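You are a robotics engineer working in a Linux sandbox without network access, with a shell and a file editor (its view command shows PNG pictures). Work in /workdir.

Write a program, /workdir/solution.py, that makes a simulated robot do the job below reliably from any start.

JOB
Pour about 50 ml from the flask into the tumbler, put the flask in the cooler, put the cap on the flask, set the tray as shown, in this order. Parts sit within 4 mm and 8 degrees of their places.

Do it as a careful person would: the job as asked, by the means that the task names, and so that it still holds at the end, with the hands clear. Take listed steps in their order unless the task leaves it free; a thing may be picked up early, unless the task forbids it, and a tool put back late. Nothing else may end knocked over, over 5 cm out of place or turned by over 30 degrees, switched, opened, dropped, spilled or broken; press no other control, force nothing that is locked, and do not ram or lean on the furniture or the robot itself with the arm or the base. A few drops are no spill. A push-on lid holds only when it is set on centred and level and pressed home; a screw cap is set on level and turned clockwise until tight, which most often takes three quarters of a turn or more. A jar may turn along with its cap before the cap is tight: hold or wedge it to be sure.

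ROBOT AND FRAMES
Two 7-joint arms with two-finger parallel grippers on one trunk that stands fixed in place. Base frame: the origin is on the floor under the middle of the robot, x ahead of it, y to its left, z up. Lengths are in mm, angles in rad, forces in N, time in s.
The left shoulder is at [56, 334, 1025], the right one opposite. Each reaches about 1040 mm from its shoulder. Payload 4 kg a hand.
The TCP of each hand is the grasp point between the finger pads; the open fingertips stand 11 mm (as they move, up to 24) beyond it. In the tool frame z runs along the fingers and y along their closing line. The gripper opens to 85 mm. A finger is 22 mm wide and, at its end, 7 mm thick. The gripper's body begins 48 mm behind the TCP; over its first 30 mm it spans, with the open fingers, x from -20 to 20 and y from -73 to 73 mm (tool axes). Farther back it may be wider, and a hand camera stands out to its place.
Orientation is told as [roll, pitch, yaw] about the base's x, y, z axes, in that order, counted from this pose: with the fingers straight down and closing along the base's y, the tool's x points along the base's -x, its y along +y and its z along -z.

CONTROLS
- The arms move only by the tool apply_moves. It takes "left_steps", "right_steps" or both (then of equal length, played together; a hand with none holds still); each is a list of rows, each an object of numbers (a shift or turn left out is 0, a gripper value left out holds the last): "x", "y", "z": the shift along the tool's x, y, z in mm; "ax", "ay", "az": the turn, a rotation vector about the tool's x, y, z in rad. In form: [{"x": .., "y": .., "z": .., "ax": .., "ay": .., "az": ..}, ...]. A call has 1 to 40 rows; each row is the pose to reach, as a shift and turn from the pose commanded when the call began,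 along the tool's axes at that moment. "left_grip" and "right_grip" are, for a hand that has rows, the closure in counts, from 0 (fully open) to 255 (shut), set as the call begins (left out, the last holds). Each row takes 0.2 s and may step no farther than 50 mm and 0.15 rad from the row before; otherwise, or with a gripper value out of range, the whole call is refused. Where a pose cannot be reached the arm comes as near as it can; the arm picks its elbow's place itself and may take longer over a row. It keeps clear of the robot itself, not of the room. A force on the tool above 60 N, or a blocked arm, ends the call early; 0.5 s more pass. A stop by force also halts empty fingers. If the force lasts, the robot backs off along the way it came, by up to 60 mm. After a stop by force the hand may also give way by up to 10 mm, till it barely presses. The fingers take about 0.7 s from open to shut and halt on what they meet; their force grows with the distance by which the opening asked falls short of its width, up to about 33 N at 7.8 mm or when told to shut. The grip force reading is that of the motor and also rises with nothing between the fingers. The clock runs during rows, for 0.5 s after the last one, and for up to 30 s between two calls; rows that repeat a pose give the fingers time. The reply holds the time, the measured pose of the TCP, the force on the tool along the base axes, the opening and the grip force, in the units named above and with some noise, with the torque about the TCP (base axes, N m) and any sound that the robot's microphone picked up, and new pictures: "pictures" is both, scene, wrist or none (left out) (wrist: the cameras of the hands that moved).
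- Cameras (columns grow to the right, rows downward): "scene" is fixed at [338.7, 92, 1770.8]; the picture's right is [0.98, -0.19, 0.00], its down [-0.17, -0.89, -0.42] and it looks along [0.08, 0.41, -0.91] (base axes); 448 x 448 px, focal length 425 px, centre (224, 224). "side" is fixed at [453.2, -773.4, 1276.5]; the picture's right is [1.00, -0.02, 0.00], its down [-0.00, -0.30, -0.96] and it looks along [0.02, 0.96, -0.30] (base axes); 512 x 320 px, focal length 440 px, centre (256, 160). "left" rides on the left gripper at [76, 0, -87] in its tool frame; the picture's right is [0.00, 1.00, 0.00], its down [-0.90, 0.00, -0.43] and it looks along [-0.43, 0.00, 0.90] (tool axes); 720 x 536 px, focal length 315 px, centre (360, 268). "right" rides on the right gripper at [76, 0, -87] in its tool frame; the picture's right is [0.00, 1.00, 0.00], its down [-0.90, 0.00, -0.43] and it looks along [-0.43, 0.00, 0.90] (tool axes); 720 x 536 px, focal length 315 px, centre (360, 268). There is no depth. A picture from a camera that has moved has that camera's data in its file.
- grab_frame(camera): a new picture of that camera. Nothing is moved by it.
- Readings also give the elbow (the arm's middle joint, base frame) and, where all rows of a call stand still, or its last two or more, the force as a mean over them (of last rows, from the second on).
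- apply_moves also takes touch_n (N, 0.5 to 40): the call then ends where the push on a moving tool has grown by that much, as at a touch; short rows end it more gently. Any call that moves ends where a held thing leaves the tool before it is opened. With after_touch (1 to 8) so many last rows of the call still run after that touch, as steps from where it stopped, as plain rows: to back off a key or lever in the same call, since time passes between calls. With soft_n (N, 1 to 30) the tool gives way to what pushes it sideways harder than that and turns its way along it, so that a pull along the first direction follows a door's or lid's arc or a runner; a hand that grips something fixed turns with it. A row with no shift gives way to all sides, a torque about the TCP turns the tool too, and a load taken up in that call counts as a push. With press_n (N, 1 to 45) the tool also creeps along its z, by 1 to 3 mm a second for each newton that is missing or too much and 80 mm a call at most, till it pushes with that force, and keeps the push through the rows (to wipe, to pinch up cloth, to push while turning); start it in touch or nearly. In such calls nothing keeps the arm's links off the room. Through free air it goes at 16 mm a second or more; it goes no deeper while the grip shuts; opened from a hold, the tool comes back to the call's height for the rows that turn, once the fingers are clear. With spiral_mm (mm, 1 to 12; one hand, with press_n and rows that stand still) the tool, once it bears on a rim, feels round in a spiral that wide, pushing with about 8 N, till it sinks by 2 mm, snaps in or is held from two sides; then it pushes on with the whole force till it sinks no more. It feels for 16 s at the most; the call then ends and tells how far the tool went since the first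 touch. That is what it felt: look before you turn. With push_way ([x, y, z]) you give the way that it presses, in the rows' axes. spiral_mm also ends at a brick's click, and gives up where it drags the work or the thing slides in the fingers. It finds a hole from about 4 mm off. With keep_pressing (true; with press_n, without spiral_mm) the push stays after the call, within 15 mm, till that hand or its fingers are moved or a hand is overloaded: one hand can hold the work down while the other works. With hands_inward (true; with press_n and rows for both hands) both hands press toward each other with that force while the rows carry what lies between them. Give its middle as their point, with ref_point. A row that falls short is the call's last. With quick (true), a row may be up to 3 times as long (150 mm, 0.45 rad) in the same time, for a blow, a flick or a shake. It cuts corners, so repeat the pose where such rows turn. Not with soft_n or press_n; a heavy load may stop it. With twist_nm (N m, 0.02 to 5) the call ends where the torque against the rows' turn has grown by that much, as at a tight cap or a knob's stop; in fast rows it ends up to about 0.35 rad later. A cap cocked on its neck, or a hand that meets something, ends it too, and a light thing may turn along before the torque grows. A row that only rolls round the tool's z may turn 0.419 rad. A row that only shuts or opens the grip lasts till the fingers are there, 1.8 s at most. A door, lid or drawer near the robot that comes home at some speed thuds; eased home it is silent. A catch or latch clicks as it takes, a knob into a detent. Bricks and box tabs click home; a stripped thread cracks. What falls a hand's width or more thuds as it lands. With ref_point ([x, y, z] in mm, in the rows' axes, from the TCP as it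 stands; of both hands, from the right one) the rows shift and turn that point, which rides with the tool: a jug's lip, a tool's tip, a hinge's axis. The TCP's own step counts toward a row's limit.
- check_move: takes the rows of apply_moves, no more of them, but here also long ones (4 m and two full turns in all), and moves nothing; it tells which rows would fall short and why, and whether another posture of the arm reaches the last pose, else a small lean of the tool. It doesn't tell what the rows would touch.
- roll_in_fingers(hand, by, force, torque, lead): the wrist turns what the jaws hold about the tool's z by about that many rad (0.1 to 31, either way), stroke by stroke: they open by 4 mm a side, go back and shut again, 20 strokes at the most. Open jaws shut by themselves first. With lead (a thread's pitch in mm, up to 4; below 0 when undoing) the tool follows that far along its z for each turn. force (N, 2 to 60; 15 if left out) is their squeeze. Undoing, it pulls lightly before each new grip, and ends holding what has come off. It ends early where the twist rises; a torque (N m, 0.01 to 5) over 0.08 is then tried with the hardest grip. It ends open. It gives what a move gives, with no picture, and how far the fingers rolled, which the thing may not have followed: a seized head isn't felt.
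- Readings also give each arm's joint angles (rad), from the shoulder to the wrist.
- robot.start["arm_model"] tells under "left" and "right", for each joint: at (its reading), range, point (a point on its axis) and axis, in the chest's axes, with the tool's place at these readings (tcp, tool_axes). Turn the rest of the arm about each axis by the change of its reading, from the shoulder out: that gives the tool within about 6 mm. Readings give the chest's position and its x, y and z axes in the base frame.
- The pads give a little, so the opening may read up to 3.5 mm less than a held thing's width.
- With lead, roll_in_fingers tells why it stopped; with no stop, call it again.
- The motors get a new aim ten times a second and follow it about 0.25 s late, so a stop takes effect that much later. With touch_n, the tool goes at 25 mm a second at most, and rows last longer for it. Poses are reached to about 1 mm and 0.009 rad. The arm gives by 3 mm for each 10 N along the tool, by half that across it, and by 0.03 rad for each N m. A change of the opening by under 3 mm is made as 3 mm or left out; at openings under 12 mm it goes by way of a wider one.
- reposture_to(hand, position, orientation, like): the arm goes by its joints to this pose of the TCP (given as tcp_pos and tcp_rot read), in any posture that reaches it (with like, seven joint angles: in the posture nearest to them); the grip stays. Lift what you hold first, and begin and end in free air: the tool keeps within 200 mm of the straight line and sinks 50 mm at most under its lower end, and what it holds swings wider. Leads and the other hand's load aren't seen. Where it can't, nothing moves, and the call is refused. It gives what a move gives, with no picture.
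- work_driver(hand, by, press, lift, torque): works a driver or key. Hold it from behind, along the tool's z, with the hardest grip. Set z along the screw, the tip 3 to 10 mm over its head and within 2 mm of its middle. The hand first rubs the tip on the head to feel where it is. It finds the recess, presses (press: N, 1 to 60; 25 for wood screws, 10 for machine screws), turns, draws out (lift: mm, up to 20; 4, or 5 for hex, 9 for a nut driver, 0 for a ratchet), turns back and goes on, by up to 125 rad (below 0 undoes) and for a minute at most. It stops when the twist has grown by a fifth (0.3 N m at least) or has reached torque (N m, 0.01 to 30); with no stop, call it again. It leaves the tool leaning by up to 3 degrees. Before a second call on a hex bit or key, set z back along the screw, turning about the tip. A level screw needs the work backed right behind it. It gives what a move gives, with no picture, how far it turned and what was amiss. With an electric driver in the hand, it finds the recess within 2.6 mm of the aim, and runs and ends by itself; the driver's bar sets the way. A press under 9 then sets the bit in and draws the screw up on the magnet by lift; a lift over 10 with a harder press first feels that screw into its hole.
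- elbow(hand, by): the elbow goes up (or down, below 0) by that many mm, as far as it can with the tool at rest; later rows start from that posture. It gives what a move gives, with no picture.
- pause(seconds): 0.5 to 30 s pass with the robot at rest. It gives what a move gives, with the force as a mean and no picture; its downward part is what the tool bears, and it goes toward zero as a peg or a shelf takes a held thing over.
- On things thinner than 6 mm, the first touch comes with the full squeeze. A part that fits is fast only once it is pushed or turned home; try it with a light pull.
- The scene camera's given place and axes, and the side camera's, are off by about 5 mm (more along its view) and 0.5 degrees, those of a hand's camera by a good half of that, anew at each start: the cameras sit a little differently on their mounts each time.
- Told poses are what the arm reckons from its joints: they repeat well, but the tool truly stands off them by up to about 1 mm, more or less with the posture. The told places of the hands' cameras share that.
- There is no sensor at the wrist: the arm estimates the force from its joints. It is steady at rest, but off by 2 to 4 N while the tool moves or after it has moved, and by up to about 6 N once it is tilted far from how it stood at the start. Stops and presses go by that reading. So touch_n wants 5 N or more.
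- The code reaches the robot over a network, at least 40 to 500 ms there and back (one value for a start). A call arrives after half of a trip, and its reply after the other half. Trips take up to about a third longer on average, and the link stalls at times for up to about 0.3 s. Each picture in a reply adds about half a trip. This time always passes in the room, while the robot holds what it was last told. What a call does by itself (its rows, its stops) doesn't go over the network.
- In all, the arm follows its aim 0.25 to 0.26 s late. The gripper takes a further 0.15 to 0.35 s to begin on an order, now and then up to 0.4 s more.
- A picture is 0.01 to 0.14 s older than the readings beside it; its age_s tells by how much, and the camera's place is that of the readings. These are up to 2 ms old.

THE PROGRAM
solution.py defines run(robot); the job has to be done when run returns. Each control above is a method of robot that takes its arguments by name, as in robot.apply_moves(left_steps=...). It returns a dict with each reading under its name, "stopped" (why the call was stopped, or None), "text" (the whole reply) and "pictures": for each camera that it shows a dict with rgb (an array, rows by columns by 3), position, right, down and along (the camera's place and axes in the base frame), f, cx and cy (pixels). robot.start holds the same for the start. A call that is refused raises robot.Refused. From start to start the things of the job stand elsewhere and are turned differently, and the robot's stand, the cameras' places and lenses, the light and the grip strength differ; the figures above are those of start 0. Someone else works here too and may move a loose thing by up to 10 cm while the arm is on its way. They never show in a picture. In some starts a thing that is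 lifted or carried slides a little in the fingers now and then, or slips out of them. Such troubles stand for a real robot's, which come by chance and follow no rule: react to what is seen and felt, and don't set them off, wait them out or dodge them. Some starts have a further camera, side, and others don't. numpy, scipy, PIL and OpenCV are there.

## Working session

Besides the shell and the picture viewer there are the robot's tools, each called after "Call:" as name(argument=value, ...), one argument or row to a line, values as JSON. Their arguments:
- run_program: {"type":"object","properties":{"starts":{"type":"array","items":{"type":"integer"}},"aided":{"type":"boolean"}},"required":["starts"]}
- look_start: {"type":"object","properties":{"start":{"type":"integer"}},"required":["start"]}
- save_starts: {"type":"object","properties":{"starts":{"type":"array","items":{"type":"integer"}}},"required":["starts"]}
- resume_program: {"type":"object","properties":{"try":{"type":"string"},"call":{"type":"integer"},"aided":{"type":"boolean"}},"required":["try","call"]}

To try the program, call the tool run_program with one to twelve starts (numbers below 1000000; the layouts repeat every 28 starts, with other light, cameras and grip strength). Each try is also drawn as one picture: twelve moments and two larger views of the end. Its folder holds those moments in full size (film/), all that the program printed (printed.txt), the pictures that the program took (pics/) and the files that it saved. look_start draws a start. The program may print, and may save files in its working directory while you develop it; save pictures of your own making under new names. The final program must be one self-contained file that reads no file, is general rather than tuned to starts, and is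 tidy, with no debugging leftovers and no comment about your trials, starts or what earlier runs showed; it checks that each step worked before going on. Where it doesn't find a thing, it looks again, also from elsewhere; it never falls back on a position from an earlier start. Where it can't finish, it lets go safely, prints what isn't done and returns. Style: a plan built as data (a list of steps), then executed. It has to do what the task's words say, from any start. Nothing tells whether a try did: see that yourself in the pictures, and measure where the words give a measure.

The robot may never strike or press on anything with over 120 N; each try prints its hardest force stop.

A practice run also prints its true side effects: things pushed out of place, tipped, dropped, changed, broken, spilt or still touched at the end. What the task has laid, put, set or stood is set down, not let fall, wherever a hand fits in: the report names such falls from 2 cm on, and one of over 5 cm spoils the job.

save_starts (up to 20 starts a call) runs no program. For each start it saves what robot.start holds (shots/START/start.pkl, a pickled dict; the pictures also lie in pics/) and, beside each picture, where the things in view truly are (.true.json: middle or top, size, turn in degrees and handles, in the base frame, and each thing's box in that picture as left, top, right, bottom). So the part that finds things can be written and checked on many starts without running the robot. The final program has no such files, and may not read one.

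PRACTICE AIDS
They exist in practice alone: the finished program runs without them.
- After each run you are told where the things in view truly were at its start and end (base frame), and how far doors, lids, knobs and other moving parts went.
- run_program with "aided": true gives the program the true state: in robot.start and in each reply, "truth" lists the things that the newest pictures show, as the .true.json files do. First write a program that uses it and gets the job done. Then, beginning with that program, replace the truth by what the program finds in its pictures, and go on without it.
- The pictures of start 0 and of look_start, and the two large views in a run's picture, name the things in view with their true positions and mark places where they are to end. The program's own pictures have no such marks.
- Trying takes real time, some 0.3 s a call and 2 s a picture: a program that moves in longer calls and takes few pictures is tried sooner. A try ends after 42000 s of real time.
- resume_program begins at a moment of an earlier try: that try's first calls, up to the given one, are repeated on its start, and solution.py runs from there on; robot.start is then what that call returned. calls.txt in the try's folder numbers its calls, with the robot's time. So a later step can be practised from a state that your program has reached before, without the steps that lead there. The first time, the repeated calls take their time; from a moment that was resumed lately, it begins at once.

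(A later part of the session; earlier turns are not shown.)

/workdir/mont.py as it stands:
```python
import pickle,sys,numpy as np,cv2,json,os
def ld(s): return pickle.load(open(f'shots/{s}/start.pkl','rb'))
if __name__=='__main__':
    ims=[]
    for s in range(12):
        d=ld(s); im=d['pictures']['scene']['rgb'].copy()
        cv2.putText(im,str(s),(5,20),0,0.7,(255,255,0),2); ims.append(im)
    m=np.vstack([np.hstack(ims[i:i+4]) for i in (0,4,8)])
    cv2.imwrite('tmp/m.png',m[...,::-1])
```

```bash
cd /workdir; cat > truth.py <<'E'
import json,glob,numpy as np
from mont import ld
def things(s):
    T={}
    for f in glob.glob(f'shots/{s}/pics/*.true.json'):
        for t in json.load(open(f))['things']:
            p=t.get('centre',t.get('top'))
            if p is None: continue
            T[(t['name'],tuple(p))]=t
    return [T[k] for k in sorted(T)]
if __name__=='__main__':
  names=['flask','tumbler','cap','smoked plum pot','wooden pot lid','toothpick pot','blue tea cup','wooden saucer','drink stirrer','carrying handle','leaflet']
  for s in range(28):
    d=ld(s); T=things(s)
    tr=[t for t in T if t['name']=='bamboo drinks tray'][0]
    a=np.radians(tr['yaw']);R=np.array([[np.cos(a),-np.sin(a)],[np.sin(a),np.cos(a)]]);c=np.array(tr['centre'][:2])
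    o=f"{s} {'S' if 'side' in d['pictures'] else '-'} tray{c.astype(int).tolist()} {tr['yaw']:.0f} z{tr['foot_top_z'][0]:.0f} "
    for n in names:
        for t in T:
            if t['name']==n:
                p=R.T@(np.array(t['centre'][:2])-c)
                o+=f" {n.split()[-1][:4] if 'pot' not in n else n[:4]}({p[0]:.0f},{p[1]:.0f})"
                if n in('carrying handle','leaflet'): o+=f"@{(t['yaw']-tr['yaw']+180)%360-180:.0f}"
    print(o)
E
python3 truth.py; python3 -c "
import json,glob
n=set()
for f in glob.glob('shots/*/pics/*.true.json'):
    for t in json.load(open(f))['things']:
        if t['name'] not in n: n.add(t['name']); print(t)
"
```

```text
0 S tray[483, 486] -47 z740  flas(231,-128) tumb(308,-42) cap(133,-132) smok(223,-28) wood(275,196) toot(370,5) cup(-285,213) sauc(-228,-108) sauc(-239,-15) stir(-324,-66) stir(-325,-18) hand(-364,-43)@2
1 S tray[458, -474] -137 z740  flas(286,202) tumb(222,-71) smok(201,52) wood(371,156) toot(341,42) cup(-321,197) sauc(-208,57) sauc(-421,-52) stir(-304,-59) stir(-308,-12) hand(-345,-39)@4 leaf(-23,226)@0
2 S tray[421, 479] -49 z740  flas(322,15) tumb(380,114) cap(274,-72) smok(202,4) wood(255,182) toot(190,107) cup(-217,106) sauc(-224,-86) sauc(-217,16) stir(-353,76) stir(-342,123) hand(-387,107)@-12 leaf(-25,260)@4
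3 S tray[647, -86] -81 z740  flas(381,-91) tumb(199,-97) smok(295,-52) wood(360,119) toot(206,20) cup(-240,270) sauc(-222,-25) sauc(-208,60) stir(-291,41) stir(-286,89) hand(-328,70)@-7
4 S tray[665, -54] -80 z740  flas(317,-148) tumb(190,-138) cap(381,-179) smok(268,-28) wood(344,133) toot(384,-27) cup(-280,210) sauc(-232,-37) sauc(-195,101) stir(-322,-6) stir(-321,41) hand(-361,18)@-1
5 S tray[570, -95] -90 z740  flas(360,-114) tumb(263,-64) cap(143,-138) smok(271,21) wood(374,25) toot(-33,-125) cup(-206,53) sauc(-127,-155) sauc(-207,-36) stir(-329,-12) stir(-333,36) hand(-371,9)@5
6 S tray[670, -45] -90 z740  flas(293,-114) tumb(201,-42) smok(210,43) wood(338,150) toot(343,-44) cup(-289,207) sauc(-208,-48) sauc(-387,114) stir(-306,-61) stir(-307,-13) hand(-347,-38)@1
7 S tray[661, -35] -90 z740  flas(317,62) tumb(410,-59) cap(222,-80) smok(408,60) wood(201,24) toot(312,-18) cup(-292,142) sauc(-209,-102) sauc(-214,11) stir(-333,-40) stir(-329,8) hand(-371,-12)@-5
8 S tray[479, -484] -135 z740  flas(377,-134) tumb(-1,-144) smok(231,-13) wood(374,-5) toot(197,-124) cup(-217,40) sauc(-203,-71) sauc(-419,-59) stir(-297,-25) stir(-296,22) hand(-337,-1)@0 leaf(-13,221)@1
9 S tray[523, -427] -137 z740  flas(324,109) tumb(256,-67) cap(121,-132) smok(214,12) wood(389,-30) toot(62,-149) cup(-410,42) sauc(-202,-105) sauc(-207,44) stir(-284,-19) stir(-285,29) hand(-325,5)@0 leaf(-50,215)@3
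10 S tray[620, -45] -90 z740  flas(275,-93) tumb(196,-87) cap(408,-127) smok(220,-7) wood(335,162) toot(353,-63) cup(-331,169) sauc(-145,-143) sauc(-202,-41) stir(-315,-44) stir(-315,4) hand(-355,-20)@0
11 S tray[484, -480] -134 z740  flas(252,32) tumb(196,-108) smok(286,-166) wood(380,73) toot(312,16) cup(-302,103) sauc(-204,-41) sauc(-198,56) stir(-304,-84) stir(-295,-37) hand(-338,-53)@-11
12 S tray[648, -35] -84 z740  flas(422,-14) tumb(308,169) smok(215,20) wood(294,-89) toot(220,-81) cup(-229,148) sauc(-206,9) sauc(-299,196) stir(-282,-17) stir(-274,31) hand(-318,13)@-10
13 S tray[633, -30] -93 z740  flas(239,-57) tumb(361,-80) smok(362,32) wood(202,53) toot(295,43) cup(-400,-4) sauc(-200,35) sauc(-300,136) stir(-271,-107) stir(-271,-59) hand(-311,-83)@1
14 S tray[575, -158] -89 z740  flas(298,-95) tumb(189,-78) smok(383,169) wood(203,112) toot(303,138) cup(-197,-5) sauc(-205,-98) sauc(-432,-36) stir(-304,-28) stir(-305,20) hand(-344,-5)@2
15 S tray[679, -49] -90 z740  flas(338,-99) tumb(206,-102) smok(205,50) wood(314,-6) toot(353,103) cup(-323,115) sauc(-221,-108) sauc(-214,42) stir(-314,-57) stir(-321,-10) hand(-357,-40)@9
16 S tray[456, 473] -46 z740  flas(296,201) tumb(189,43) smok(245,-70) wood(392,-87) toot(279,53) cup(-219,41) sauc(-210,-62) sauc(-326,185) stir(-293,-45) stir(-292,3) hand(-333,-20)@-2
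17 S tray[610, -91] -100 z740  flas(406,-63) tumb(343,37) cap(189,97) smok(249,200) wood(306,120) toot(255,-48) cup(-324,145) sauc(-207,-97) sauc(-213,16) stir(-306,-94) stir(-324,-49) hand(-352,-86)@22
18 S tray[668, -82] -88 z740  flas(310,59) tumb(243,-42) smok(408,50) wood(210,50) toot(371,148) cup(-239,196) sauc(-242,-110) sauc(-408,-14) stir(-236,13) stir(-238,60) hand(-277,35)@3
19 S tray[490, -467] -133 z740  flas(245,-84) tumb(-57,-138) smok(132,-150) wood(207,15) toot(349,61) cup(-192,82) sauc(-212,-98) sauc(-397,-24) stir(-264,70) stir(-268,118) hand(-305,90)@5 leaf(20,217)@-2
20 S tray[631, -96] -90 z740  flas(220,-98) tumb(386,57) cap(403,-56) smok(201,17) wood(295,177) toot(-101,-130) cup(-310,173) sauc(-235,-122) sauc(-227,2) stir(-343,-66) stir(-335,-19) hand(-378,-36)@-10 leaf(-3,211)@-1
21 S tray[622, -104] -93 z740  flas(291,22) tumb(212,-8) smok(287,-89) wood(333,118) toot(66,-135) cup(-315,146) sauc(-194,-109) sauc(-237,-8) stir(-327,-37) stir(-328,11) hand(-368,-15)@2
22 S tray[578, -93] -83 z740  flas(201,-56) tumb(402,98) smok(360,-81) wood(335,170) toot(250,46) cup(-229,319) sauc(-209,79) sauc(-386,189) stir(-292,49) stir(-286,97) hand(-329,78)@-7
23 S tray[619, -126] -89 z740  flas(219,-36) tumb(282,46) cap(360,-51) smok(343,193) wood(380,47) toot(292,-31) cup(-243,232) sauc(-406,-42) sauc(-202,-34) stir(-284,17) stir(-278,64) hand(-320,46)@-7
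24 S tray[478, -462] -126 z740  flas(321,-181) tumb(325,137) cap(233,-116) smok(226,-27) wood(342,0) toot(409,-137) cup(-207,239) sauc(-260,-49) sauc(-206,69) stir(-329,18) stir(-331,66) hand(-369,41)@3 leaf(77,225)@-10
25 S tray[610, -86] -93 z740  flas(314,-71) tumb(220,-31) cap(431,-62) smok(387,59) wood(223,57) toot(344,160) cup(-270,182) sauc(-222,-91) sauc(-206,15) stir(-293,-60) stir(-298,-13) hand(-335,-42)@6 leaf(35,221)@5
26 S tray[627, -47] -96 z740  flas(303,-92) tumb(211,-90) smok(222,70) wood(367,1) toot(253,234) cup(-418,-25) sauc(-215,-26) sauc(-316,129) stir(-292,-117) stir(-297,-69) hand(-335,-98)@6
27 S tray[620, -95] -90 z740  flas(335,-103) tumb(226,-133) smok(233,-40) wood(391,32) toot(268,172) cup(-292,192) sauc(-245,-66) sauc(-233,57) stir(-332,-32) stir(-336,16) hand(-374,-11)@5 leaf(0,224)@0
{'name': 'flask', 'centre': [617.0, -476.0, 809.0], 'size': [50.0, 50.0, 138.0], 'yaw': -7.0, 'tilt': 0, 'foot_top_z': [740.0, 878.0], 'box': [333, 241, 377, 320]}
{'name': 'tumbler', 'centre': [582.0, -298.0, 774.0], 'size': [54.0, 53.0, 68.0], 'yaw': -170.0, 'tilt': 0, 'foot_top_z': [740.0, 808.0], 'box': [254, 227, 283, 272]}
{'name': 'cooler', 'top': [694.0, -131.0, 748.0], 'size': [56.0, 56.0], 'yaw': 99.0}
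{'name': 'bamboo drinks tray', 'centre': [647.0, -86.0, 760.0], 'size': [290.0, 180.0, 40.0], 'yaw': -81.0, 'tilt': 0, 'foot_top_z': [740.0, 780.0], 'box': [163, 167, 305, 250]}
{'name': 'wooden saucer', 'centre': [588.0, 129.0, 748.0], 'size': [58.0, 58.0, 16.0], 'yaw': -98.0, 'tilt': 0, 'foot_top_z': [740.0, 756.0], 'box': [154, 167, 177, 183]}
{'name': 'blue tea cup', 'centre': [876.0, 193.0, 774.0], 'size': [54.0, 53.0, 68.0], 'yaw': 66.0, 'tilt': 0, 'foot_top_z': [740.0, 808.0], 'box': [231, 118, 248, 144]}
{'name': 'drink stirrer', 'centre': [642.0, 208.0, 799.0], 'size': [13.0, 13.0, 108.0], 'yaw': -88.0, 'tilt': 0, 'foot_top_z': [745.0, 853.0], 'box': [164, 123, 171, 151]}
{'name': 'smoked plum pot', 'centre': [642.0, -385.0, 758.0], 'size': [58.0, 58.0, 36.0], 'yaw': 129.0, 'tilt': 0, 'foot_top_z': [740.0, 776.0], 'box': [307, 251, 340, 287]}
{'name': 'toothpick pot', 'centre': [699.0, -286.0, 769.0], 'size': [28.0, 28.0, 58.0], 'yaw': 66.0, 'tilt': 0, 'foot_top_z': [740.0, 798.0], 'box': [301, 213, 315, 242]}
{'name': 'wooden pot lid', 'centre': [821.0, -423.0, 755.0], 'size': [58.0, 58.0, 30.0], 'yaw': 101.0, 'tilt': 0, 'foot_top_z': [740.0, 771.0], 'box': [384, 235, 414, 257]}
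{'name': 'carrying handle', 'centre': [665.0, 249.0, 833.0], 'size': [21.0, 149.0, 176.0], 'yaw': -88.0, 'tilt': 0, 'foot_top_z': [745.0, 920.0], 'box': [142, 92, 192, 151]}
{'name': 'drilled block', 'centre': [665.0, 231.0, 756.0], 'size': [170.0, 76.0, 32.0], 'yaw': 2.0, 'tilt': 0, 'foot_top_z': [740.0, 772.0], 'box': [139, 134, 206, 169]}
{'name': 'cap', 'centre': [574.0, -487.0, 748.0], 'size': [37.0, 37.0, 17.0], 'yaw': -167.0, 'tilt': 0, 'foot_top_z': [740.0, 757.0], 'box': [326, 156, 337, 164]}
{'name': 'leaflet', 'centre': [644.0, -631.0, 873.0], 'size': [420.0, 193.0, 265.0], 'yaw': -134.0, 'tilt': 0, 'foot_top_z': [740.0, 1005.0], 'box': [70, 66, 226, 203]}
{'name': 'handle divider', 'centre': [560.0, -595.0, 809.0], 'size': [14.0, 170.0, 128.0], 'yaw': -90.0, 'tilt': 0, 'foot_top_z': [745.0, 873.0], 'box': [347, 104, 401, 151]}
{'name': 'scrubbing brush', 'centre': [415.0, -620.0, 779.0], 'size': [37.0, 37.0, 78.0], 'yaw': -90.0, 'tilt': 0, 'foot_top_z': [740.0, 818.0], 'box': [414, 129, 430, 157]}
{'name': 'slotted stand', 'centre': [560.0, -545.0, 752.0], 'size': [44.0, 80.0, 25.0], 'yaw': -90.0, 'tilt': 0, 'foot_top_z': [740.0, 765.0], 'box': [297, 124, 319, 134]}
{'name': 'folded blue t-shirt', 'centre': [485.0, 536.0, 770.0], 'size': [180.0, 199.0, 20.0], 'yaw': -89.0, 'tilt': 0, 'foot_top_z': [760.0, 781.0], 'box': [135, 309, 192, 320]}
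{'name': 'folded white t-shirt', 'centre': [491.0, 542.0, 750.0], 'size': [180.0, 199.0, 20.0], 'yaw': -91.0, 'tilt': 0, 'foot_top_z': [737.0, 762.0]}
{'name': 'pink t-shirt', 'centre': [495.0, 807.0, 770.0], 'corners': [[390.0, 774.0, 744.0], [508.0, 732.0, 803.0], [589.0, 809.0, 766.0], [452.0, 903.0, 745.0]], 'top_z': 840.0, 'own_corners': [[441.0, 791.0, 741.0], [453.0, 853.0, 741.0], [477.0, 903.0, 741.0], [539.0, 790.0, 741.0]], 'lies_open': 0.21, 'neck': [483.0, 858.0, 773.0]}
```

```bash
cd /workdir; cat > lib0.py <<'E'
import numpy as np, pickle, cv2
from scipy.spatial.transform import Rotation as Rot
R0=np.diag([-1.,1,-1])
CAM=np.array([76,0,-87.])
def rpy2R(r): return Rot.from_euler('xyz',r).as_matrix()@R0
def R2rpy(R): return Rot.from_matrix(R@R0).as_euler('xyz')
def Rz(a): return Rot.from_euler('z',a).as_matrix()
def Ry(a): return Rot.from_euler('y',a).as_matrix()
def Rx(a): return Rot.from_euler('x',a).as_matrix()
class B:
    def __init__(s,robot):
        s.r=robot; s.last=robot.start; s.n=0
    def pose(s,h): return np.array(s.last[h+'_tcp_pos']),rpy2R(s.last[h+'_tcp_rot'])
    def call(s,f,**k):
        r=getattr(s.r,f)(**k)
        if 'left_tcp_pos' in r or 'right_tcp_pos' in r: s.last={**s.last,**r}
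        if r.get('stopped'): print('STOP',f,r['stopped'])
        return r
    def rows(s,h,p,R,step=40,astep=.12):
        p0,Rc=s.pose(h)
        d=Rc.T@(np.array(p)-p0); w=Rot.from_matrix(Rc.T@R).as_rotvec()
        n=int(max(1,np.ceil(np.linalg.norm(d)/step),np.ceil(np.linalg.norm(w)/astep)))
        return [dict(zip(['x','y','z','ax','ay','az'],map(float,np.r_[d,w]*(i+1)/n))) for i in range(n)]
    def go(s,h,p,R=None,step=40,astep=.12,grip=None,**k):
        if R is None: R=s.pose(h)[1]
        while True:
            rows=s.rows(h,p,R,step,astep)
            kw={h+'_steps':rows[:40],**k}
            if grip is not None: kw[h+'_grip']=grip
            r=s.call('apply_moves',**kw)
            if len(rows)<=40 or r['stopped']: break
        e=np.linalg.norm(s.pose(h)[0]-p)
        if e>3: print('short by',round(e,1),h,np.round(p))
        return r
    def grip(s,h,g):
        return s.call('apply_moves',**{h+'_steps':[{}],h+'_grip':g})
    def snap(s,cam,name=None):
        r=s.r.grab_frame(camera=cam); P=r['pictures'][cam]
        if name:
            pickle.dump(dict(P=P,truth=r.get('truth'),st={k:v for k,v in s.last.items() if k not in('pictures','text','arm_model','truth')}),open(name+'.pkl','wb'))
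        return P
    def look(s,h,target,dist,yaw,pitch):
        # pitch: angle of the view from straight down, toward yaw
        R=Rz(yaw)@Ry(-(pitch-0.4449))@R0
        al=R@np.array([-.4304,0,.9026])
        p=np.array(target)-al*dist-R@CAM
        return s.go(h,p,R)
E
cat > ex1.py <<'E'
def run(robot):
    b=B(robot)
    print(robot.start.keys())
    h='right'
    b.go(h,[435,-325,1150])
    b.go(h,[480,-45,1150])
    r=b.look(h,[870,-45,880],330,0,1.0); print(r['text']); b.snap(h,'a0')
    for y in (-150,-45,60):
        b.look(h,[880,y,910],235,0,1.05); b.snap(h,f'a1_{y}')
        b.look(h,[845,y,830],235,0,1.0); b.snap(h,f'a2_{y}')
    b.go(h,[600,-45,1000],R0)
    b.look(h,[670,-45,750],300,0,0.2); b.snap(h,'t0')
    b.look(h,[670,-45,750],240,0,0.7); b.snap(h,'t1')
    b.go(h,[550,-45,1050],R0)
    b.look(h,[620,-340,780],330,0,0.5); b.snap(h,'r0')
    b.look(h,[560,-340,800],250,0,1.0); b.snap(h,'r1')
    h='left'
    b.look(h,[650,270,800],330,0,0.5); b.snap(h,'l0')
    b.look(h,[650,270,800],300,0,1.0); b.snap(h,'l1')
E
cat lib0.py ex1.py > solution.py
```

```text
(no output)
```

Call:
run_program(
  starts=[6],
  aided=true,
)

```text
start 6: the program ran to its end; ended at 41 s after 30 calls; force stops 0; side effects: none; picture: runs/003_start6/film.png
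truly, at the start (base frame, mm): flask middle [556.0, -338.0, 809.0], turned -29.0 degrees; tumbler middle [628.0, -246.0, 774.0], turned -86.0 degrees; cooler top [710.0, -97.0, 748.0], turned 90.0 degrees; bamboo drinks tray middle [670.0, -45.0, 760.0], turned -90.0 degrees; wooden saucer middle [784.0, 342.0, 748.0], turned 72.0 degrees; wooden saucer middle [622.0, 163.0, 748.0], turned 46.0 degrees; blue tea cup middle [877.0, 244.0, 774.0], turned 139.0 degrees; drink stirrer middle [609.0, 261.0, 799.0], turned -89.0 degrees; drink stirrer middle [657.0, 262.0, 799.0], turned -89.0 degrees; smoked plum pot middle [713.0, -255.0, 758.0], turned 93.0 degrees; toothpick pot middle [626.0, -388.0, 769.0], turned -37.0 degrees; wooden pot lid middle [820.0, -383.0, 755.0], turned 74.0 degrees; carrying handle middle [632.0, 302.0, 833.0], turned -89.0 degrees; folded blue t-shirt middle [485.0, 536.0, 770.0], turned -89.0 degrees; folded white t-shirt middle [491.0, 542.0, 750.0], turned -91.0 degrees; pink t-shirt middle [495.0, 807.0, 770.0], its own corners (two of the hem, then the upper outer ends) [[441.0, 791.0, 741.0], [453.0, 853.0, 741.0], [477.0, 903.0, 741.0], [539.0, 790.0, 741.0]], the middle of its top edge [483.0, 858.0, 773.0], 21% lying open
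truly, at the end (base frame, mm): flask middle [556.0, -338.0, 809.0], turned -29.0 degrees; tumbler middle [628.0, -246.0, 774.0], turned -86.0 degrees; cooler top [710.0, -97.0, 748.0], turned 90.0 degrees; bamboo drinks tray middle [670.0, -45.0, 760.0], turned -90.0 degrees; wooden saucer middle [784.0, 342.0, 748.0], turned 72.0 degrees; wooden saucer middle [622.0, 163.0, 748.0], turned 46.0 degrees; blue tea cup middle [877.0, 244.0, 774.0], turned 139.0 degrees; drink stirrer middle [609.0, 261.0, 799.0], turned -89.0 degrees; drink stirrer middle [657.0, 262.0, 799.0], turned -89.0 degrees; smoked plum pot middle [713.0, -255.0, 758.0], turned 93.0 degrees; toothpick pot middle [626.0, -388.0, 769.0], turned -37.0 degrees; wooden pot lid middle [820.0, -383.0, 755.0], turned 74.0 degrees; carrying handle middle [632.0, 302.0, 833.0], turned -89.0 degrees; cap middle [564.0, -432.0, 748.0], turned 85.0 degrees; drilled block middle [632.0, 284.0, 756.0], turned 1.0 degrees; scrubbing brush middle [465.0, -570.0, 779.0], turned -90.0 degrees
dict_keys(['stopped', 'text', 'time_s', 'left_tcp_pos', 'left_tcp_rot', 'left_wrist_force', 'left_wrist_torque', 'left_grip_width', 'left_grip_force', 'left_joint angles', 'left_elbow', 'right_tcp_pos', 'right_tcp_rot', 'right_wrist_force', 'right_wrist_torque', 'right_grip_width', 'right_grip_force', 'right_joint angles', 'right_elbow', 'chest position', 'chest axes', 'truth', 'pictures', 'arm_model'])
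time_s: 6.0
left_tcp_pos: [464.8, 579.0, 1058.2]
left_tcp_rot: [0.0, 0.0, 0.0]
left_wrist_force: [-0.9, 0.3, 0.1]
left_wrist_torque: [-0.19, -0.02, 0.06]
left_grip_width: 85.1
left_grip_force: 0.1
left_joint angles: [-0.155, 0.436, 0.641, 1.33, -0.257, 1.457, -2.363]
left_elbow: [237.9, 364.0, 1405.0]
right_tcp_pos: [702.5, -44.6, 1024.9]
right_tcp_rot: [0.005, -0.555, -0.002]
right_wrist_force: [0.1, -0.9, 1.1]
right_wrist_torque: [0.19, 0.24, -0.06]
right_grip_width: 85.1
right_grip_force: 0.0
right_joint angles: [0.099, 0.831, -0.99, 1.143, 1.155, 1.183, 2.053]
right_elbow: [367.0, -308.0, 1311.9]
right joints allow a turn about the tool's z of: [6.283, -1.047]
chest position: [-0.3, 0.0, 1024.7]
chest axes: [[1.0, 0.0, 0.0], [0.0, 1.0, 0.0], [0.0, 0.0, 1.0]]
short by 29.1 right [663. -45. 941.]
```

```bash
cd /workdir; ls -R runs/003_start6 | head -70; cat runs/003_start6/calls.txt | cut -c1-200
```

```text
runs/003_start6:
a0.pkl
a1_-150.pkl
a1_-45.pkl
a1_60.pkl
a2_-150.pkl
a2_-45.pkl
a2_60.pkl
calls.txt
film
film.png
l0.pkl
l1.pkl
pics
printed.txt
r0.pkl
r1.pkl
solution.py
t0.pkl
t1.pkl

runs/003_start6/film:
00_0s.png
01_6s.png
02_6s.png
03_12s.png
04_18s.png
05_18s.png
06_25s.png
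07_25s.png
08_31s.png
09_37s.png
10_37s.png
11_41s.png

runs/003_start6/pics:
000_left.json
000_left.png
000_right.json
000_right.png
000_scene.json
000_scene.png
000_side.json
000_side.png
005_right.json
005_right.png
007_right.json
007_right.png
009_right.json
009_right.png
012_right.json
012_right.png
014_right.json
014_right.png
016_right.json
016_right.png
019_right.json
019_right.png
022_right.json
022_right.png
025_right.json
025_right.png
028_right.json
028_right.png
031_right.json
031_right.png
034_left.json
034_left.png
036_left.json
036_left.png
1 1.1 s apply_moves
2 3.6 s apply_moves
3 6.0 s apply_moves
4 6.3 s grab_frame
5 8.1 s apply_moves
6 8.4 s grab_frame
7 10.0 s apply_moves
8 10.3 s grab_frame
9 12.1 s apply_moves
10 12.5 s grab_frame
11 14.1 s apply_moves
12 14.4 s grab_frame
13 16.3 s apply_moves
14 16.6 s grab_frame
15 18.2 s apply_moves
16 18.5 s grab_frame
17 20.7 s apply_moves
18 22.7 s apply_moves
19 23.1 s grab_frame
20 25.5 s apply_moves
21 25.8 s grab_frame
22 27.9 s apply_moves
23 30.3 s apply_moves
24 30.6 s grab_frame
25 33.0 s apply_moves
26 33.3 s grab_frame
27 36.8 s apply_moves
28 37.2 s grab_frame
29 40.1 s apply_moves
30 40.4 s grab_frame
```

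View /workdir/runs/003_start6/film.png

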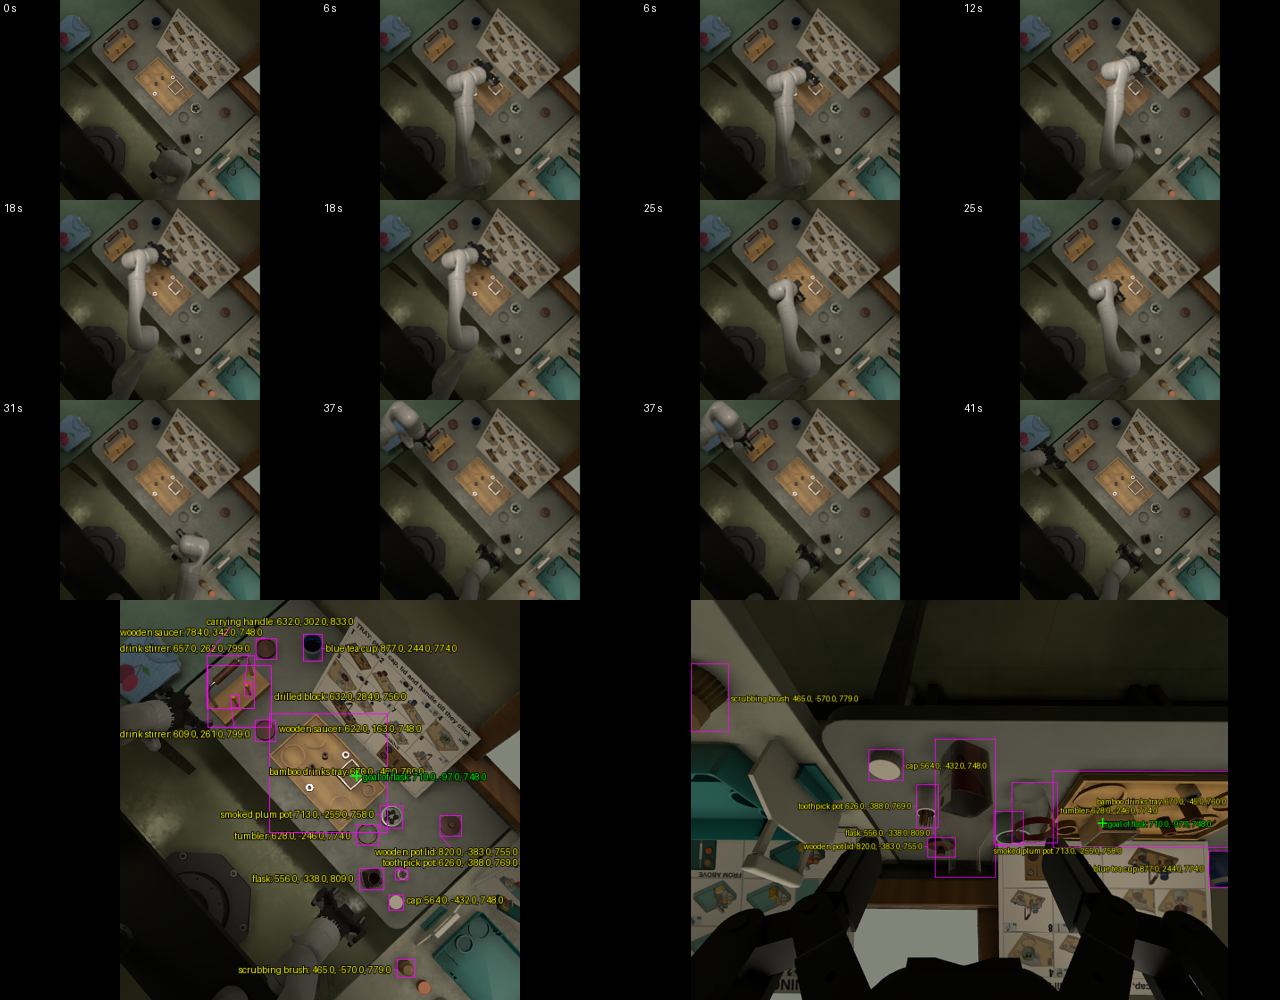

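```bash
cd /workdir; cat > vw.py <<'E'
import sys,pickle,numpy as np,cv2
def L(f): return pickle.load(open(f,'rb'))
def enh(im,g=0.6):
    return (255*np.clip(im/255.*1.2,0,1)**g).astype(np.uint8)
def show(files,out='tmp/v.png',cols=2,sc=1.3,flip=True):
    ims=[]
    for f in files:
        im=L(f)['P']['rgb'] if f.endswith('pkl') else cv2.imread(f)[...,::-1]
        im=enh(im)
        if flip: im=im[::-1,::-1]
        im=cv2.resize(np.ascontiguousarray(im),None,fx=sc,fy=sc,interpolation=cv2.INTER_CUBIC)
        cv2.putText(im,f.split('/')[-1],(5,20),0,0.6,(255,255,0),2)
        ims.append(im)
    while len(ims)%cols: ims.append(ims[0]*0)
    cv2.imwrite(out,np.vstack([np.hstack(ims[i:i+cols]) for i in range(0,len(ims),cols)])[...,::-1])
if __name__=='__main__': show(sys.argv[4:],sys.argv[1],int(sys.argv[2]),float(sys.argv[3]))
E
R=runs/003_start6; python3 vw.py tmp/v.png 1 2 $R/a0.pkl;  python3 vw.py tmp/v2.png 2 1.3 $R/t0.pkl $R/t1.pkl $R/r0.pkl $R/l0.pkl
```

```text
(no output)
```

View /workdir/tmp/v.png

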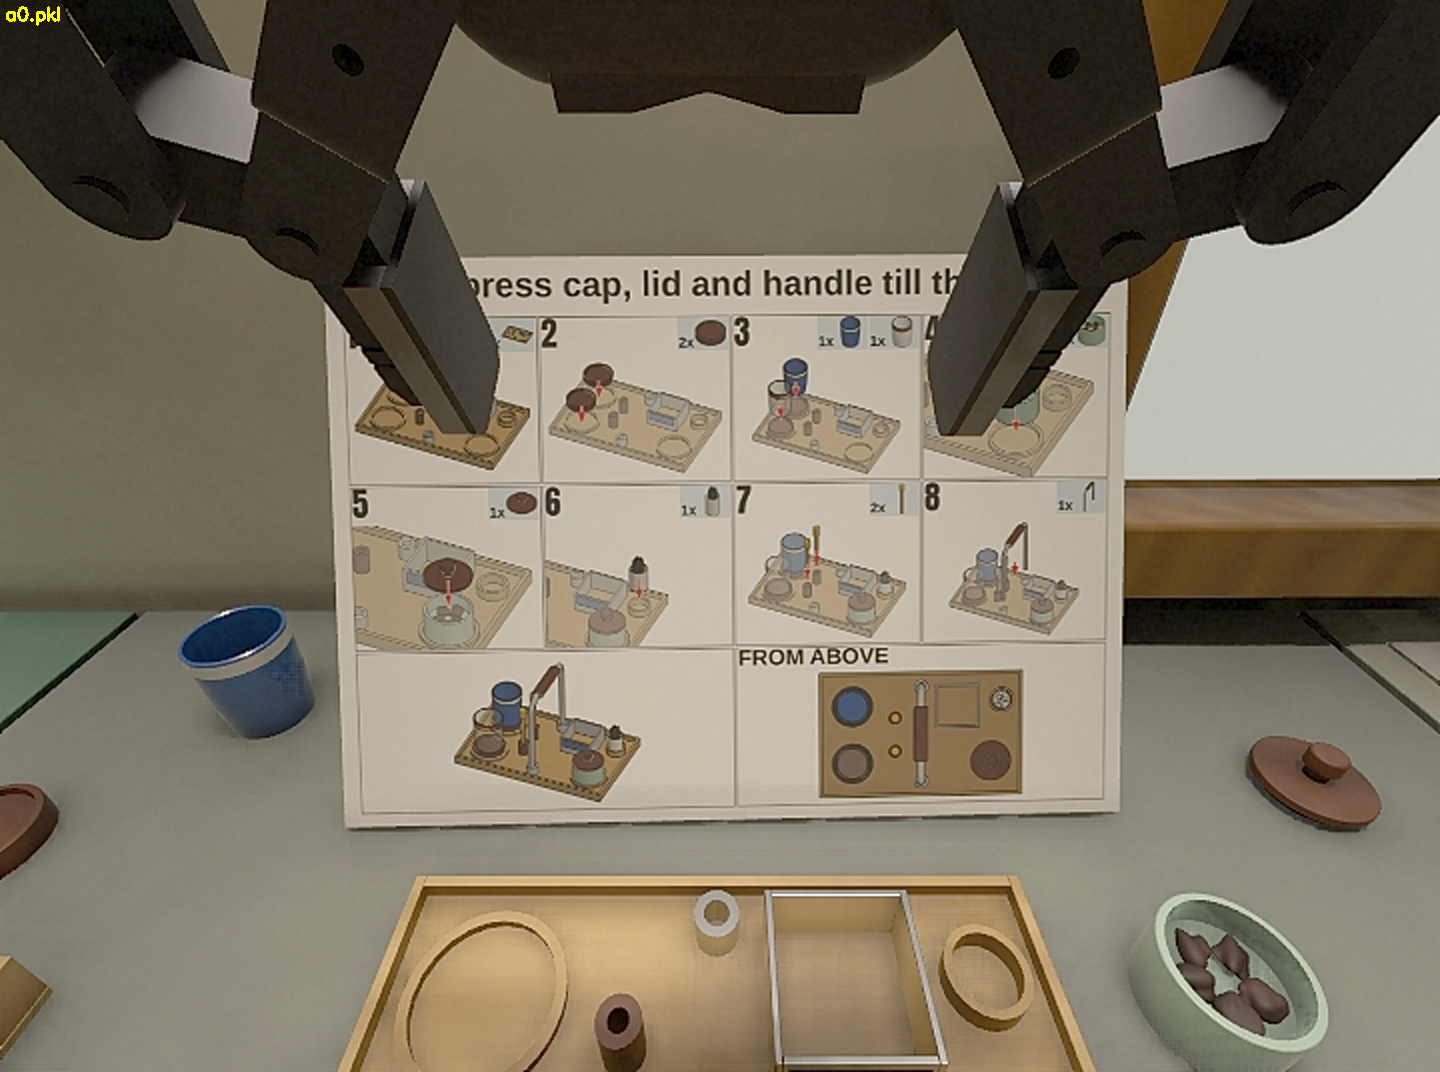

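View /workdir/tmp/v2.png

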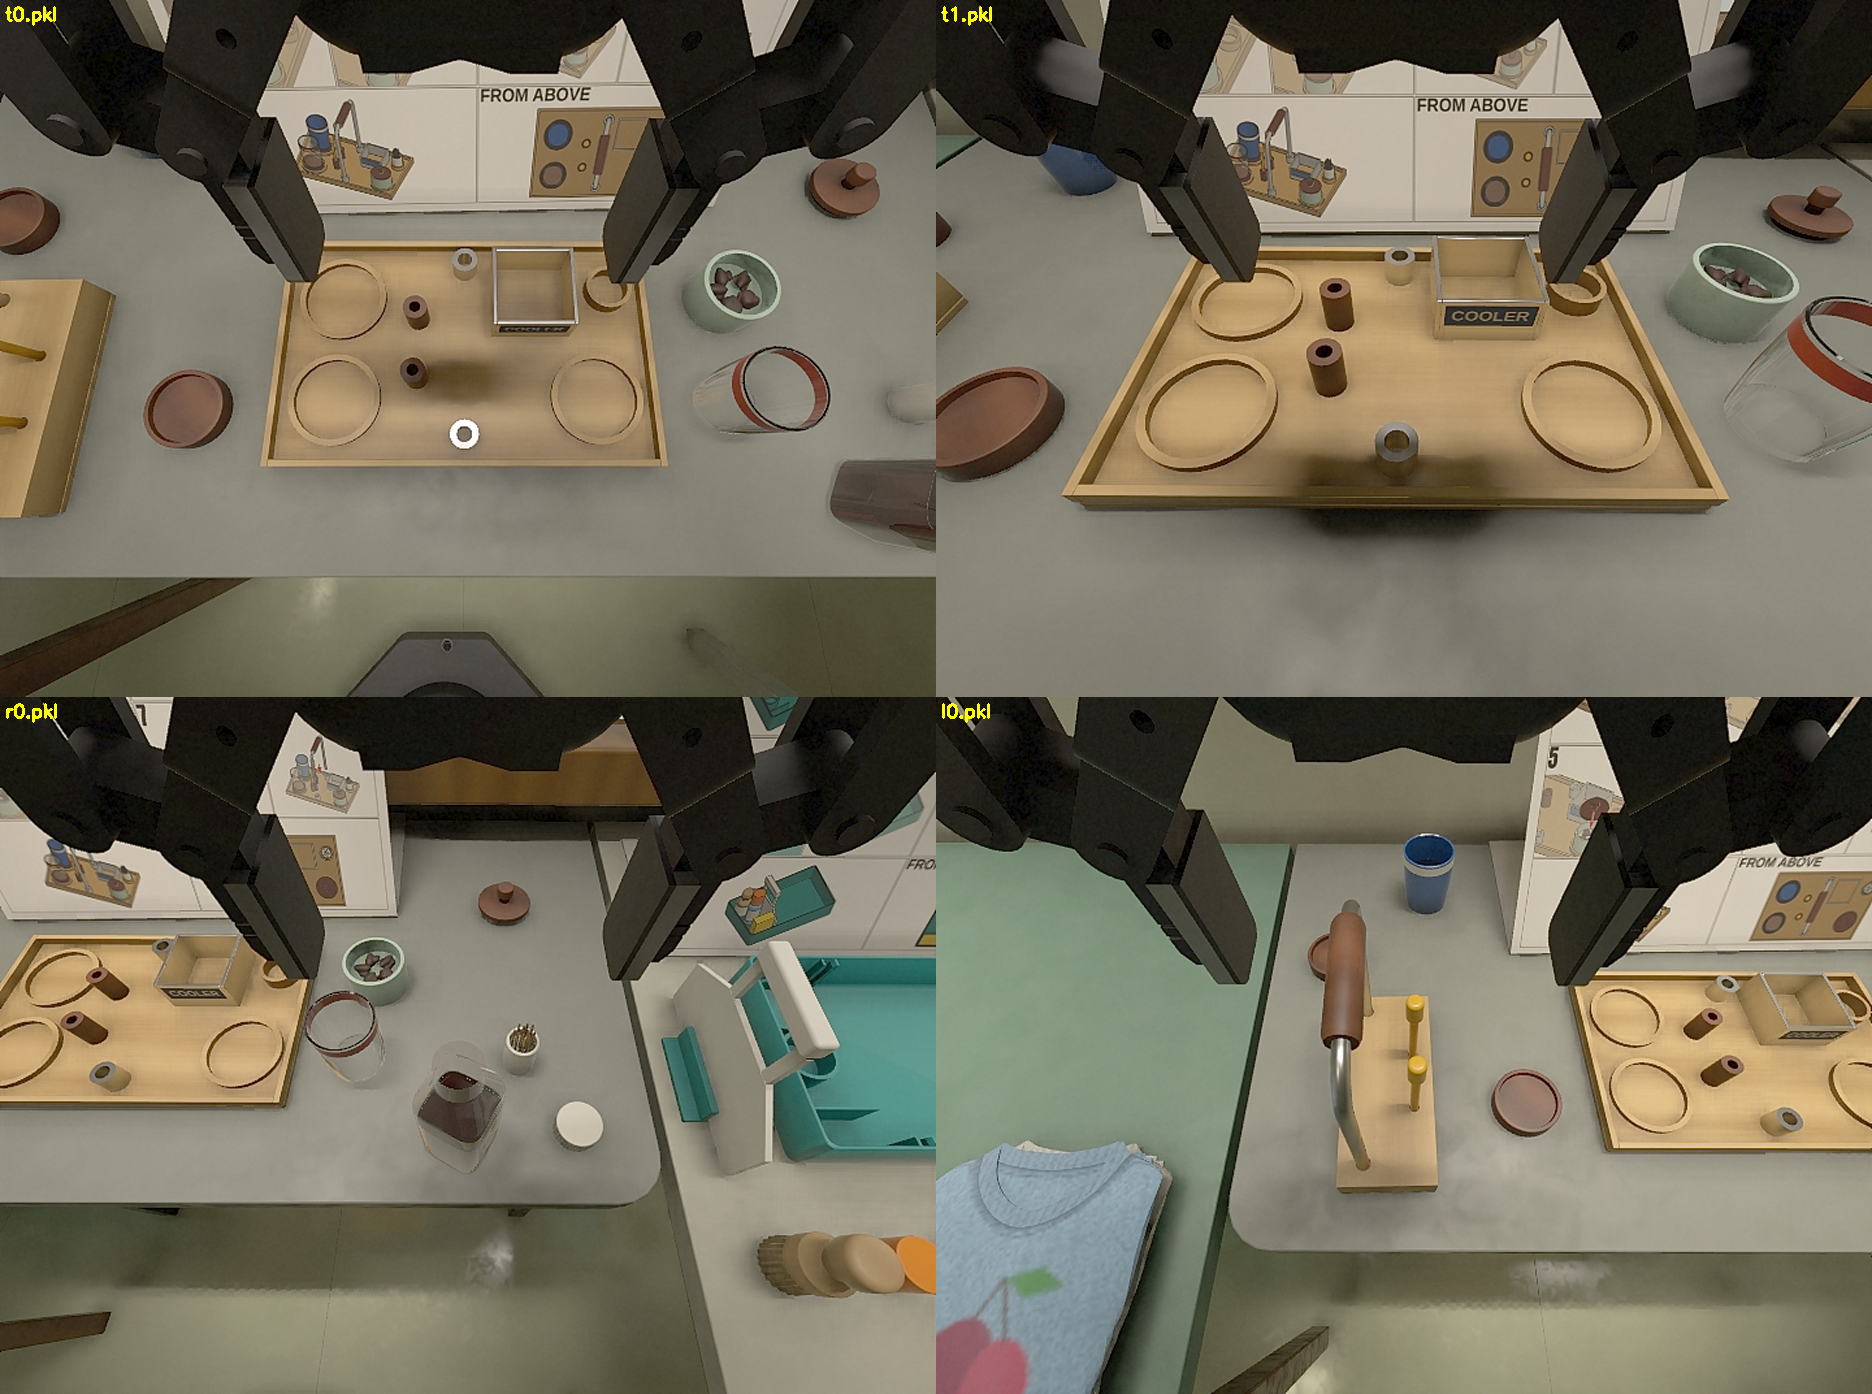

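```bash
cd /workdir; R=runs/003_start6; python3 vw.py tmp/v.png 2 1.3 $R/a1_-150.pkl $R/a1_60.pkl $R/a2_-150.pkl $R/a2_60.pkl;  python3 vw.py tmp/v2.png 2 1.3 $R/r1.pkl $R/l1.pkl; python3 -c "
from vw import *
d=L('$R/r1.pkl')
for t in d['truth']: print(t)
d=L('$R/l1.pkl')
for t in d['truth']: print(t)
"
```

```text
{'name': 'flask', 'centre': [556.0, -338.0, 809.0], 'size': [50.0, 50.0, 138.0], 'yaw': -29.0, 'tilt': 0, 'foot_top_z': [740.0, 878.0]}
{'name': 'tumbler', 'centre': [628.0, -246.0, 774.0], 'size': [54.0, 53.0, 68.0], 'yaw': -86.0, 'tilt': 0, 'foot_top_z': [740.0, 808.0]}
{'name': 'cooler', 'top': [710.0, -97.0, 748.0], 'size': [56.0, 56.0], 'yaw': 90.0}
{'name': 'bamboo drinks tray', 'centre': [670.0, -45.0, 760.0], 'size': [290.0, 180.0, 40.0], 'yaw': -90.0, 'tilt': 0, 'foot_top_z': [740.0, 780.0]}
{'name': 'wooden saucer', 'centre': [784.0, 342.0, 748.0], 'size': [58.0, 58.0, 16.0], 'yaw': 72.0, 'tilt': 0, 'foot_top_z': [740.0, 756.0]}
{'name': 'wooden saucer', 'centre': [622.0, 163.0, 748.0], 'size': [58.0, 58.0, 16.0], 'yaw': 46.0, 'tilt': 0, 'foot_top_z': [740.0, 756.0]}
{'name': 'blue tea cup', 'centre': [877.0, 244.0, 774.0], 'size': [54.0, 53.0, 68.0], 'yaw': 139.0, 'tilt': 0, 'foot_top_z': [740.0, 808.0]}
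{'name': 'drink stirrer', 'centre': [609.0, 261.0, 799.0], 'size': [13.0, 13.0, 108.0], 'yaw': -89.0, 'tilt': 0, 'foot_top_z': [745.0, 853.0]}
{'name': 'drink stirrer', 'centre': [657.0, 262.0, 799.0], 'size': [13.0, 13.0, 108.0], 'yaw': -89.0, 'tilt': 0, 'foot_top_z': [745.0, 853.0]}
{'name': 'smoked plum pot', 'centre': [713.0, -255.0, 758.0], 'size': [58.0, 58.0, 36.0], 'yaw': 93.0, 'tilt': 0, 'foot_top_z': [740.0, 776.0]}
{'name': 'toothpick pot', 'centre': [626.0, -388.0, 769.0], 'size': [28.0, 28.0, 58.0], 'yaw': -37.0, 'tilt': 0, 'foot_top_z': [740.0, 798.0]}
{'name': 'wooden pot lid', 'centre': [820.0, -383.0, 755.0], 'size': [58.0, 58.0, 30.0], 'yaw': 74.0, 'tilt': 0, 'foot_top_z': [740.0, 771.0]}
{'name': 'carrying handle', 'centre': [632.0, 302.0, 833.0], 'size': [21.0, 149.0, 176.0], 'yaw': -89.0, 'tilt': 0, 'foot_top_z': [745.0, 920.0]}
{'name': 'cap', 'centre': [564.0, -432.0, 748.0], 'size': [37.0, 37.0, 17.0], 'yaw': 85.0, 'tilt': 0, 'foot_top_z': [740.0, 757.0]}
{'name': 'scrubbing brush', 'centre': [465.0, -570.0, 779.0], 'size': [37.0, 37.0, 78.0], 'yaw': -90.0, 'tilt': 0, 'foot_top_z': [740.0, 818.0]}
{'name': 'handle divider', 'centre': [610.0, -545.0, 809.0], 'size': [14.0, 170.0, 128.0], 'yaw': -90.0, 'tilt': 0, 'foot_top_z': [745.0, 873.0]}
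{'name': 'flask', 'centre': [556.0, -338.0, 809.0], 'size': [50.0, 50.0, 138.0], 'yaw': -29.0, 'tilt': 0, 'foot_top_z': [740.0, 878.0]}
{'name': 'tumbler', 'centre': [628.0, -246.0, 774.0], 'size': [54.0, 53.0, 68.0], 'yaw': -86.0, 'tilt': 0, 'foot_top_z': [740.0, 808.0]}
{'name': 'cooler', 'top': [710.0, -97.0, 748.0], 'size': [56.0, 56.0], 'yaw': 90.0}
{'name': 'bamboo drinks tray', 'centre': [670.0, -45.0, 760.0], 'size': [290.0, 180.0, 40.0], 'yaw': -90.0, 'tilt': 0, 'foot_top_z': [740.0, 780.0]}
{'name': 'wooden saucer', 'centre': [784.0, 342.0, 748.0], 'size': [58.0, 58.0, 16.0], 'yaw': 72.0, 'tilt': 0, 'foot_top_z': [740.0, 756.0]}
{'name': 'wooden saucer', 'centre': [622.0, 163.0, 748.0], 'size': [58.0, 58.0, 16.0], 'yaw': 46.0, 'tilt': 0, 'foot_top_z': [740.0, 756.0]}
{'name': 'blue tea cup', 'centre': [877.0, 244.0, 774.0], 'size': [54.0, 53.0, 68.0], 'yaw': 139.0, 'tilt': 0, 'foot_top_z': [740.0, 808.0]}
{'name': 'drink stirrer', 'centre': [609.0, 261.0, 799.0], 'size': [13.0, 13.0, 108.0], 'yaw': -89.0, 'tilt': 0, 'foot_top_z': [745.0, 853.0]}
{'name': 'drink stirrer', 'centre': [657.0, 262.0, 799.0], 'size': [13.0, 13.0, 108.0], 'yaw': -89.0, 'tilt': 0, 'foot_top_z': [745.0, 853.0]}
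{'name': 'smoked plum pot', 'centre': [713.0, -255.0, 758.0], 'size': [58.0, 58.0, 36.0], 'yaw': 93.0, 'tilt': 0, 'foot_top_z': [740.0, 776.0]}
{'name': 'toothpick pot', 'centre': [626.0, -388.0, 769.0], 'size': [28.0, 28.0, 58.0], 'yaw': -37.0, 'tilt': 0, 'foot_top_z': [740.0, 798.0]}
{'name': 'wooden pot lid', 'centre': [820.0, -383.0, 755.0], 'size': [58.0, 58.0, 30.0], 'yaw': 74.0, 'tilt': 0, 'foot_top_z': [740.0, 771.0]}
{'name': 'carrying handle', 'centre': [632.0, 302.0, 833.0], 'size': [21.0, 149.0, 176.0], 'yaw': -89.0, 'tilt': 0, 'foot_top_z': [745.0, 920.0]}
{'name': 'cap', 'centre': [564.0, -432.0, 748.0], 'size': [37.0, 37.0, 17.0], 'yaw': 85.0, 'tilt': 0, 'foot_top_z': [740.0, 757.0]}
{'name': 'drilled block', 'centre': [632.0, 284.0, 756.0], 'size': [170.0, 76.0, 32.0], 'yaw': 1.0, 'tilt': 0, 'foot_top_z': [740.0, 772.0]}
{'name': 'scrubbing brush', 'centre': [465.0, -570.0, 779.0], 'size': [37.0, 37.0, 78.0], 'yaw': -90.0, 'tilt': 0, 'foot_top_z': [740.0, 818.0]}
```

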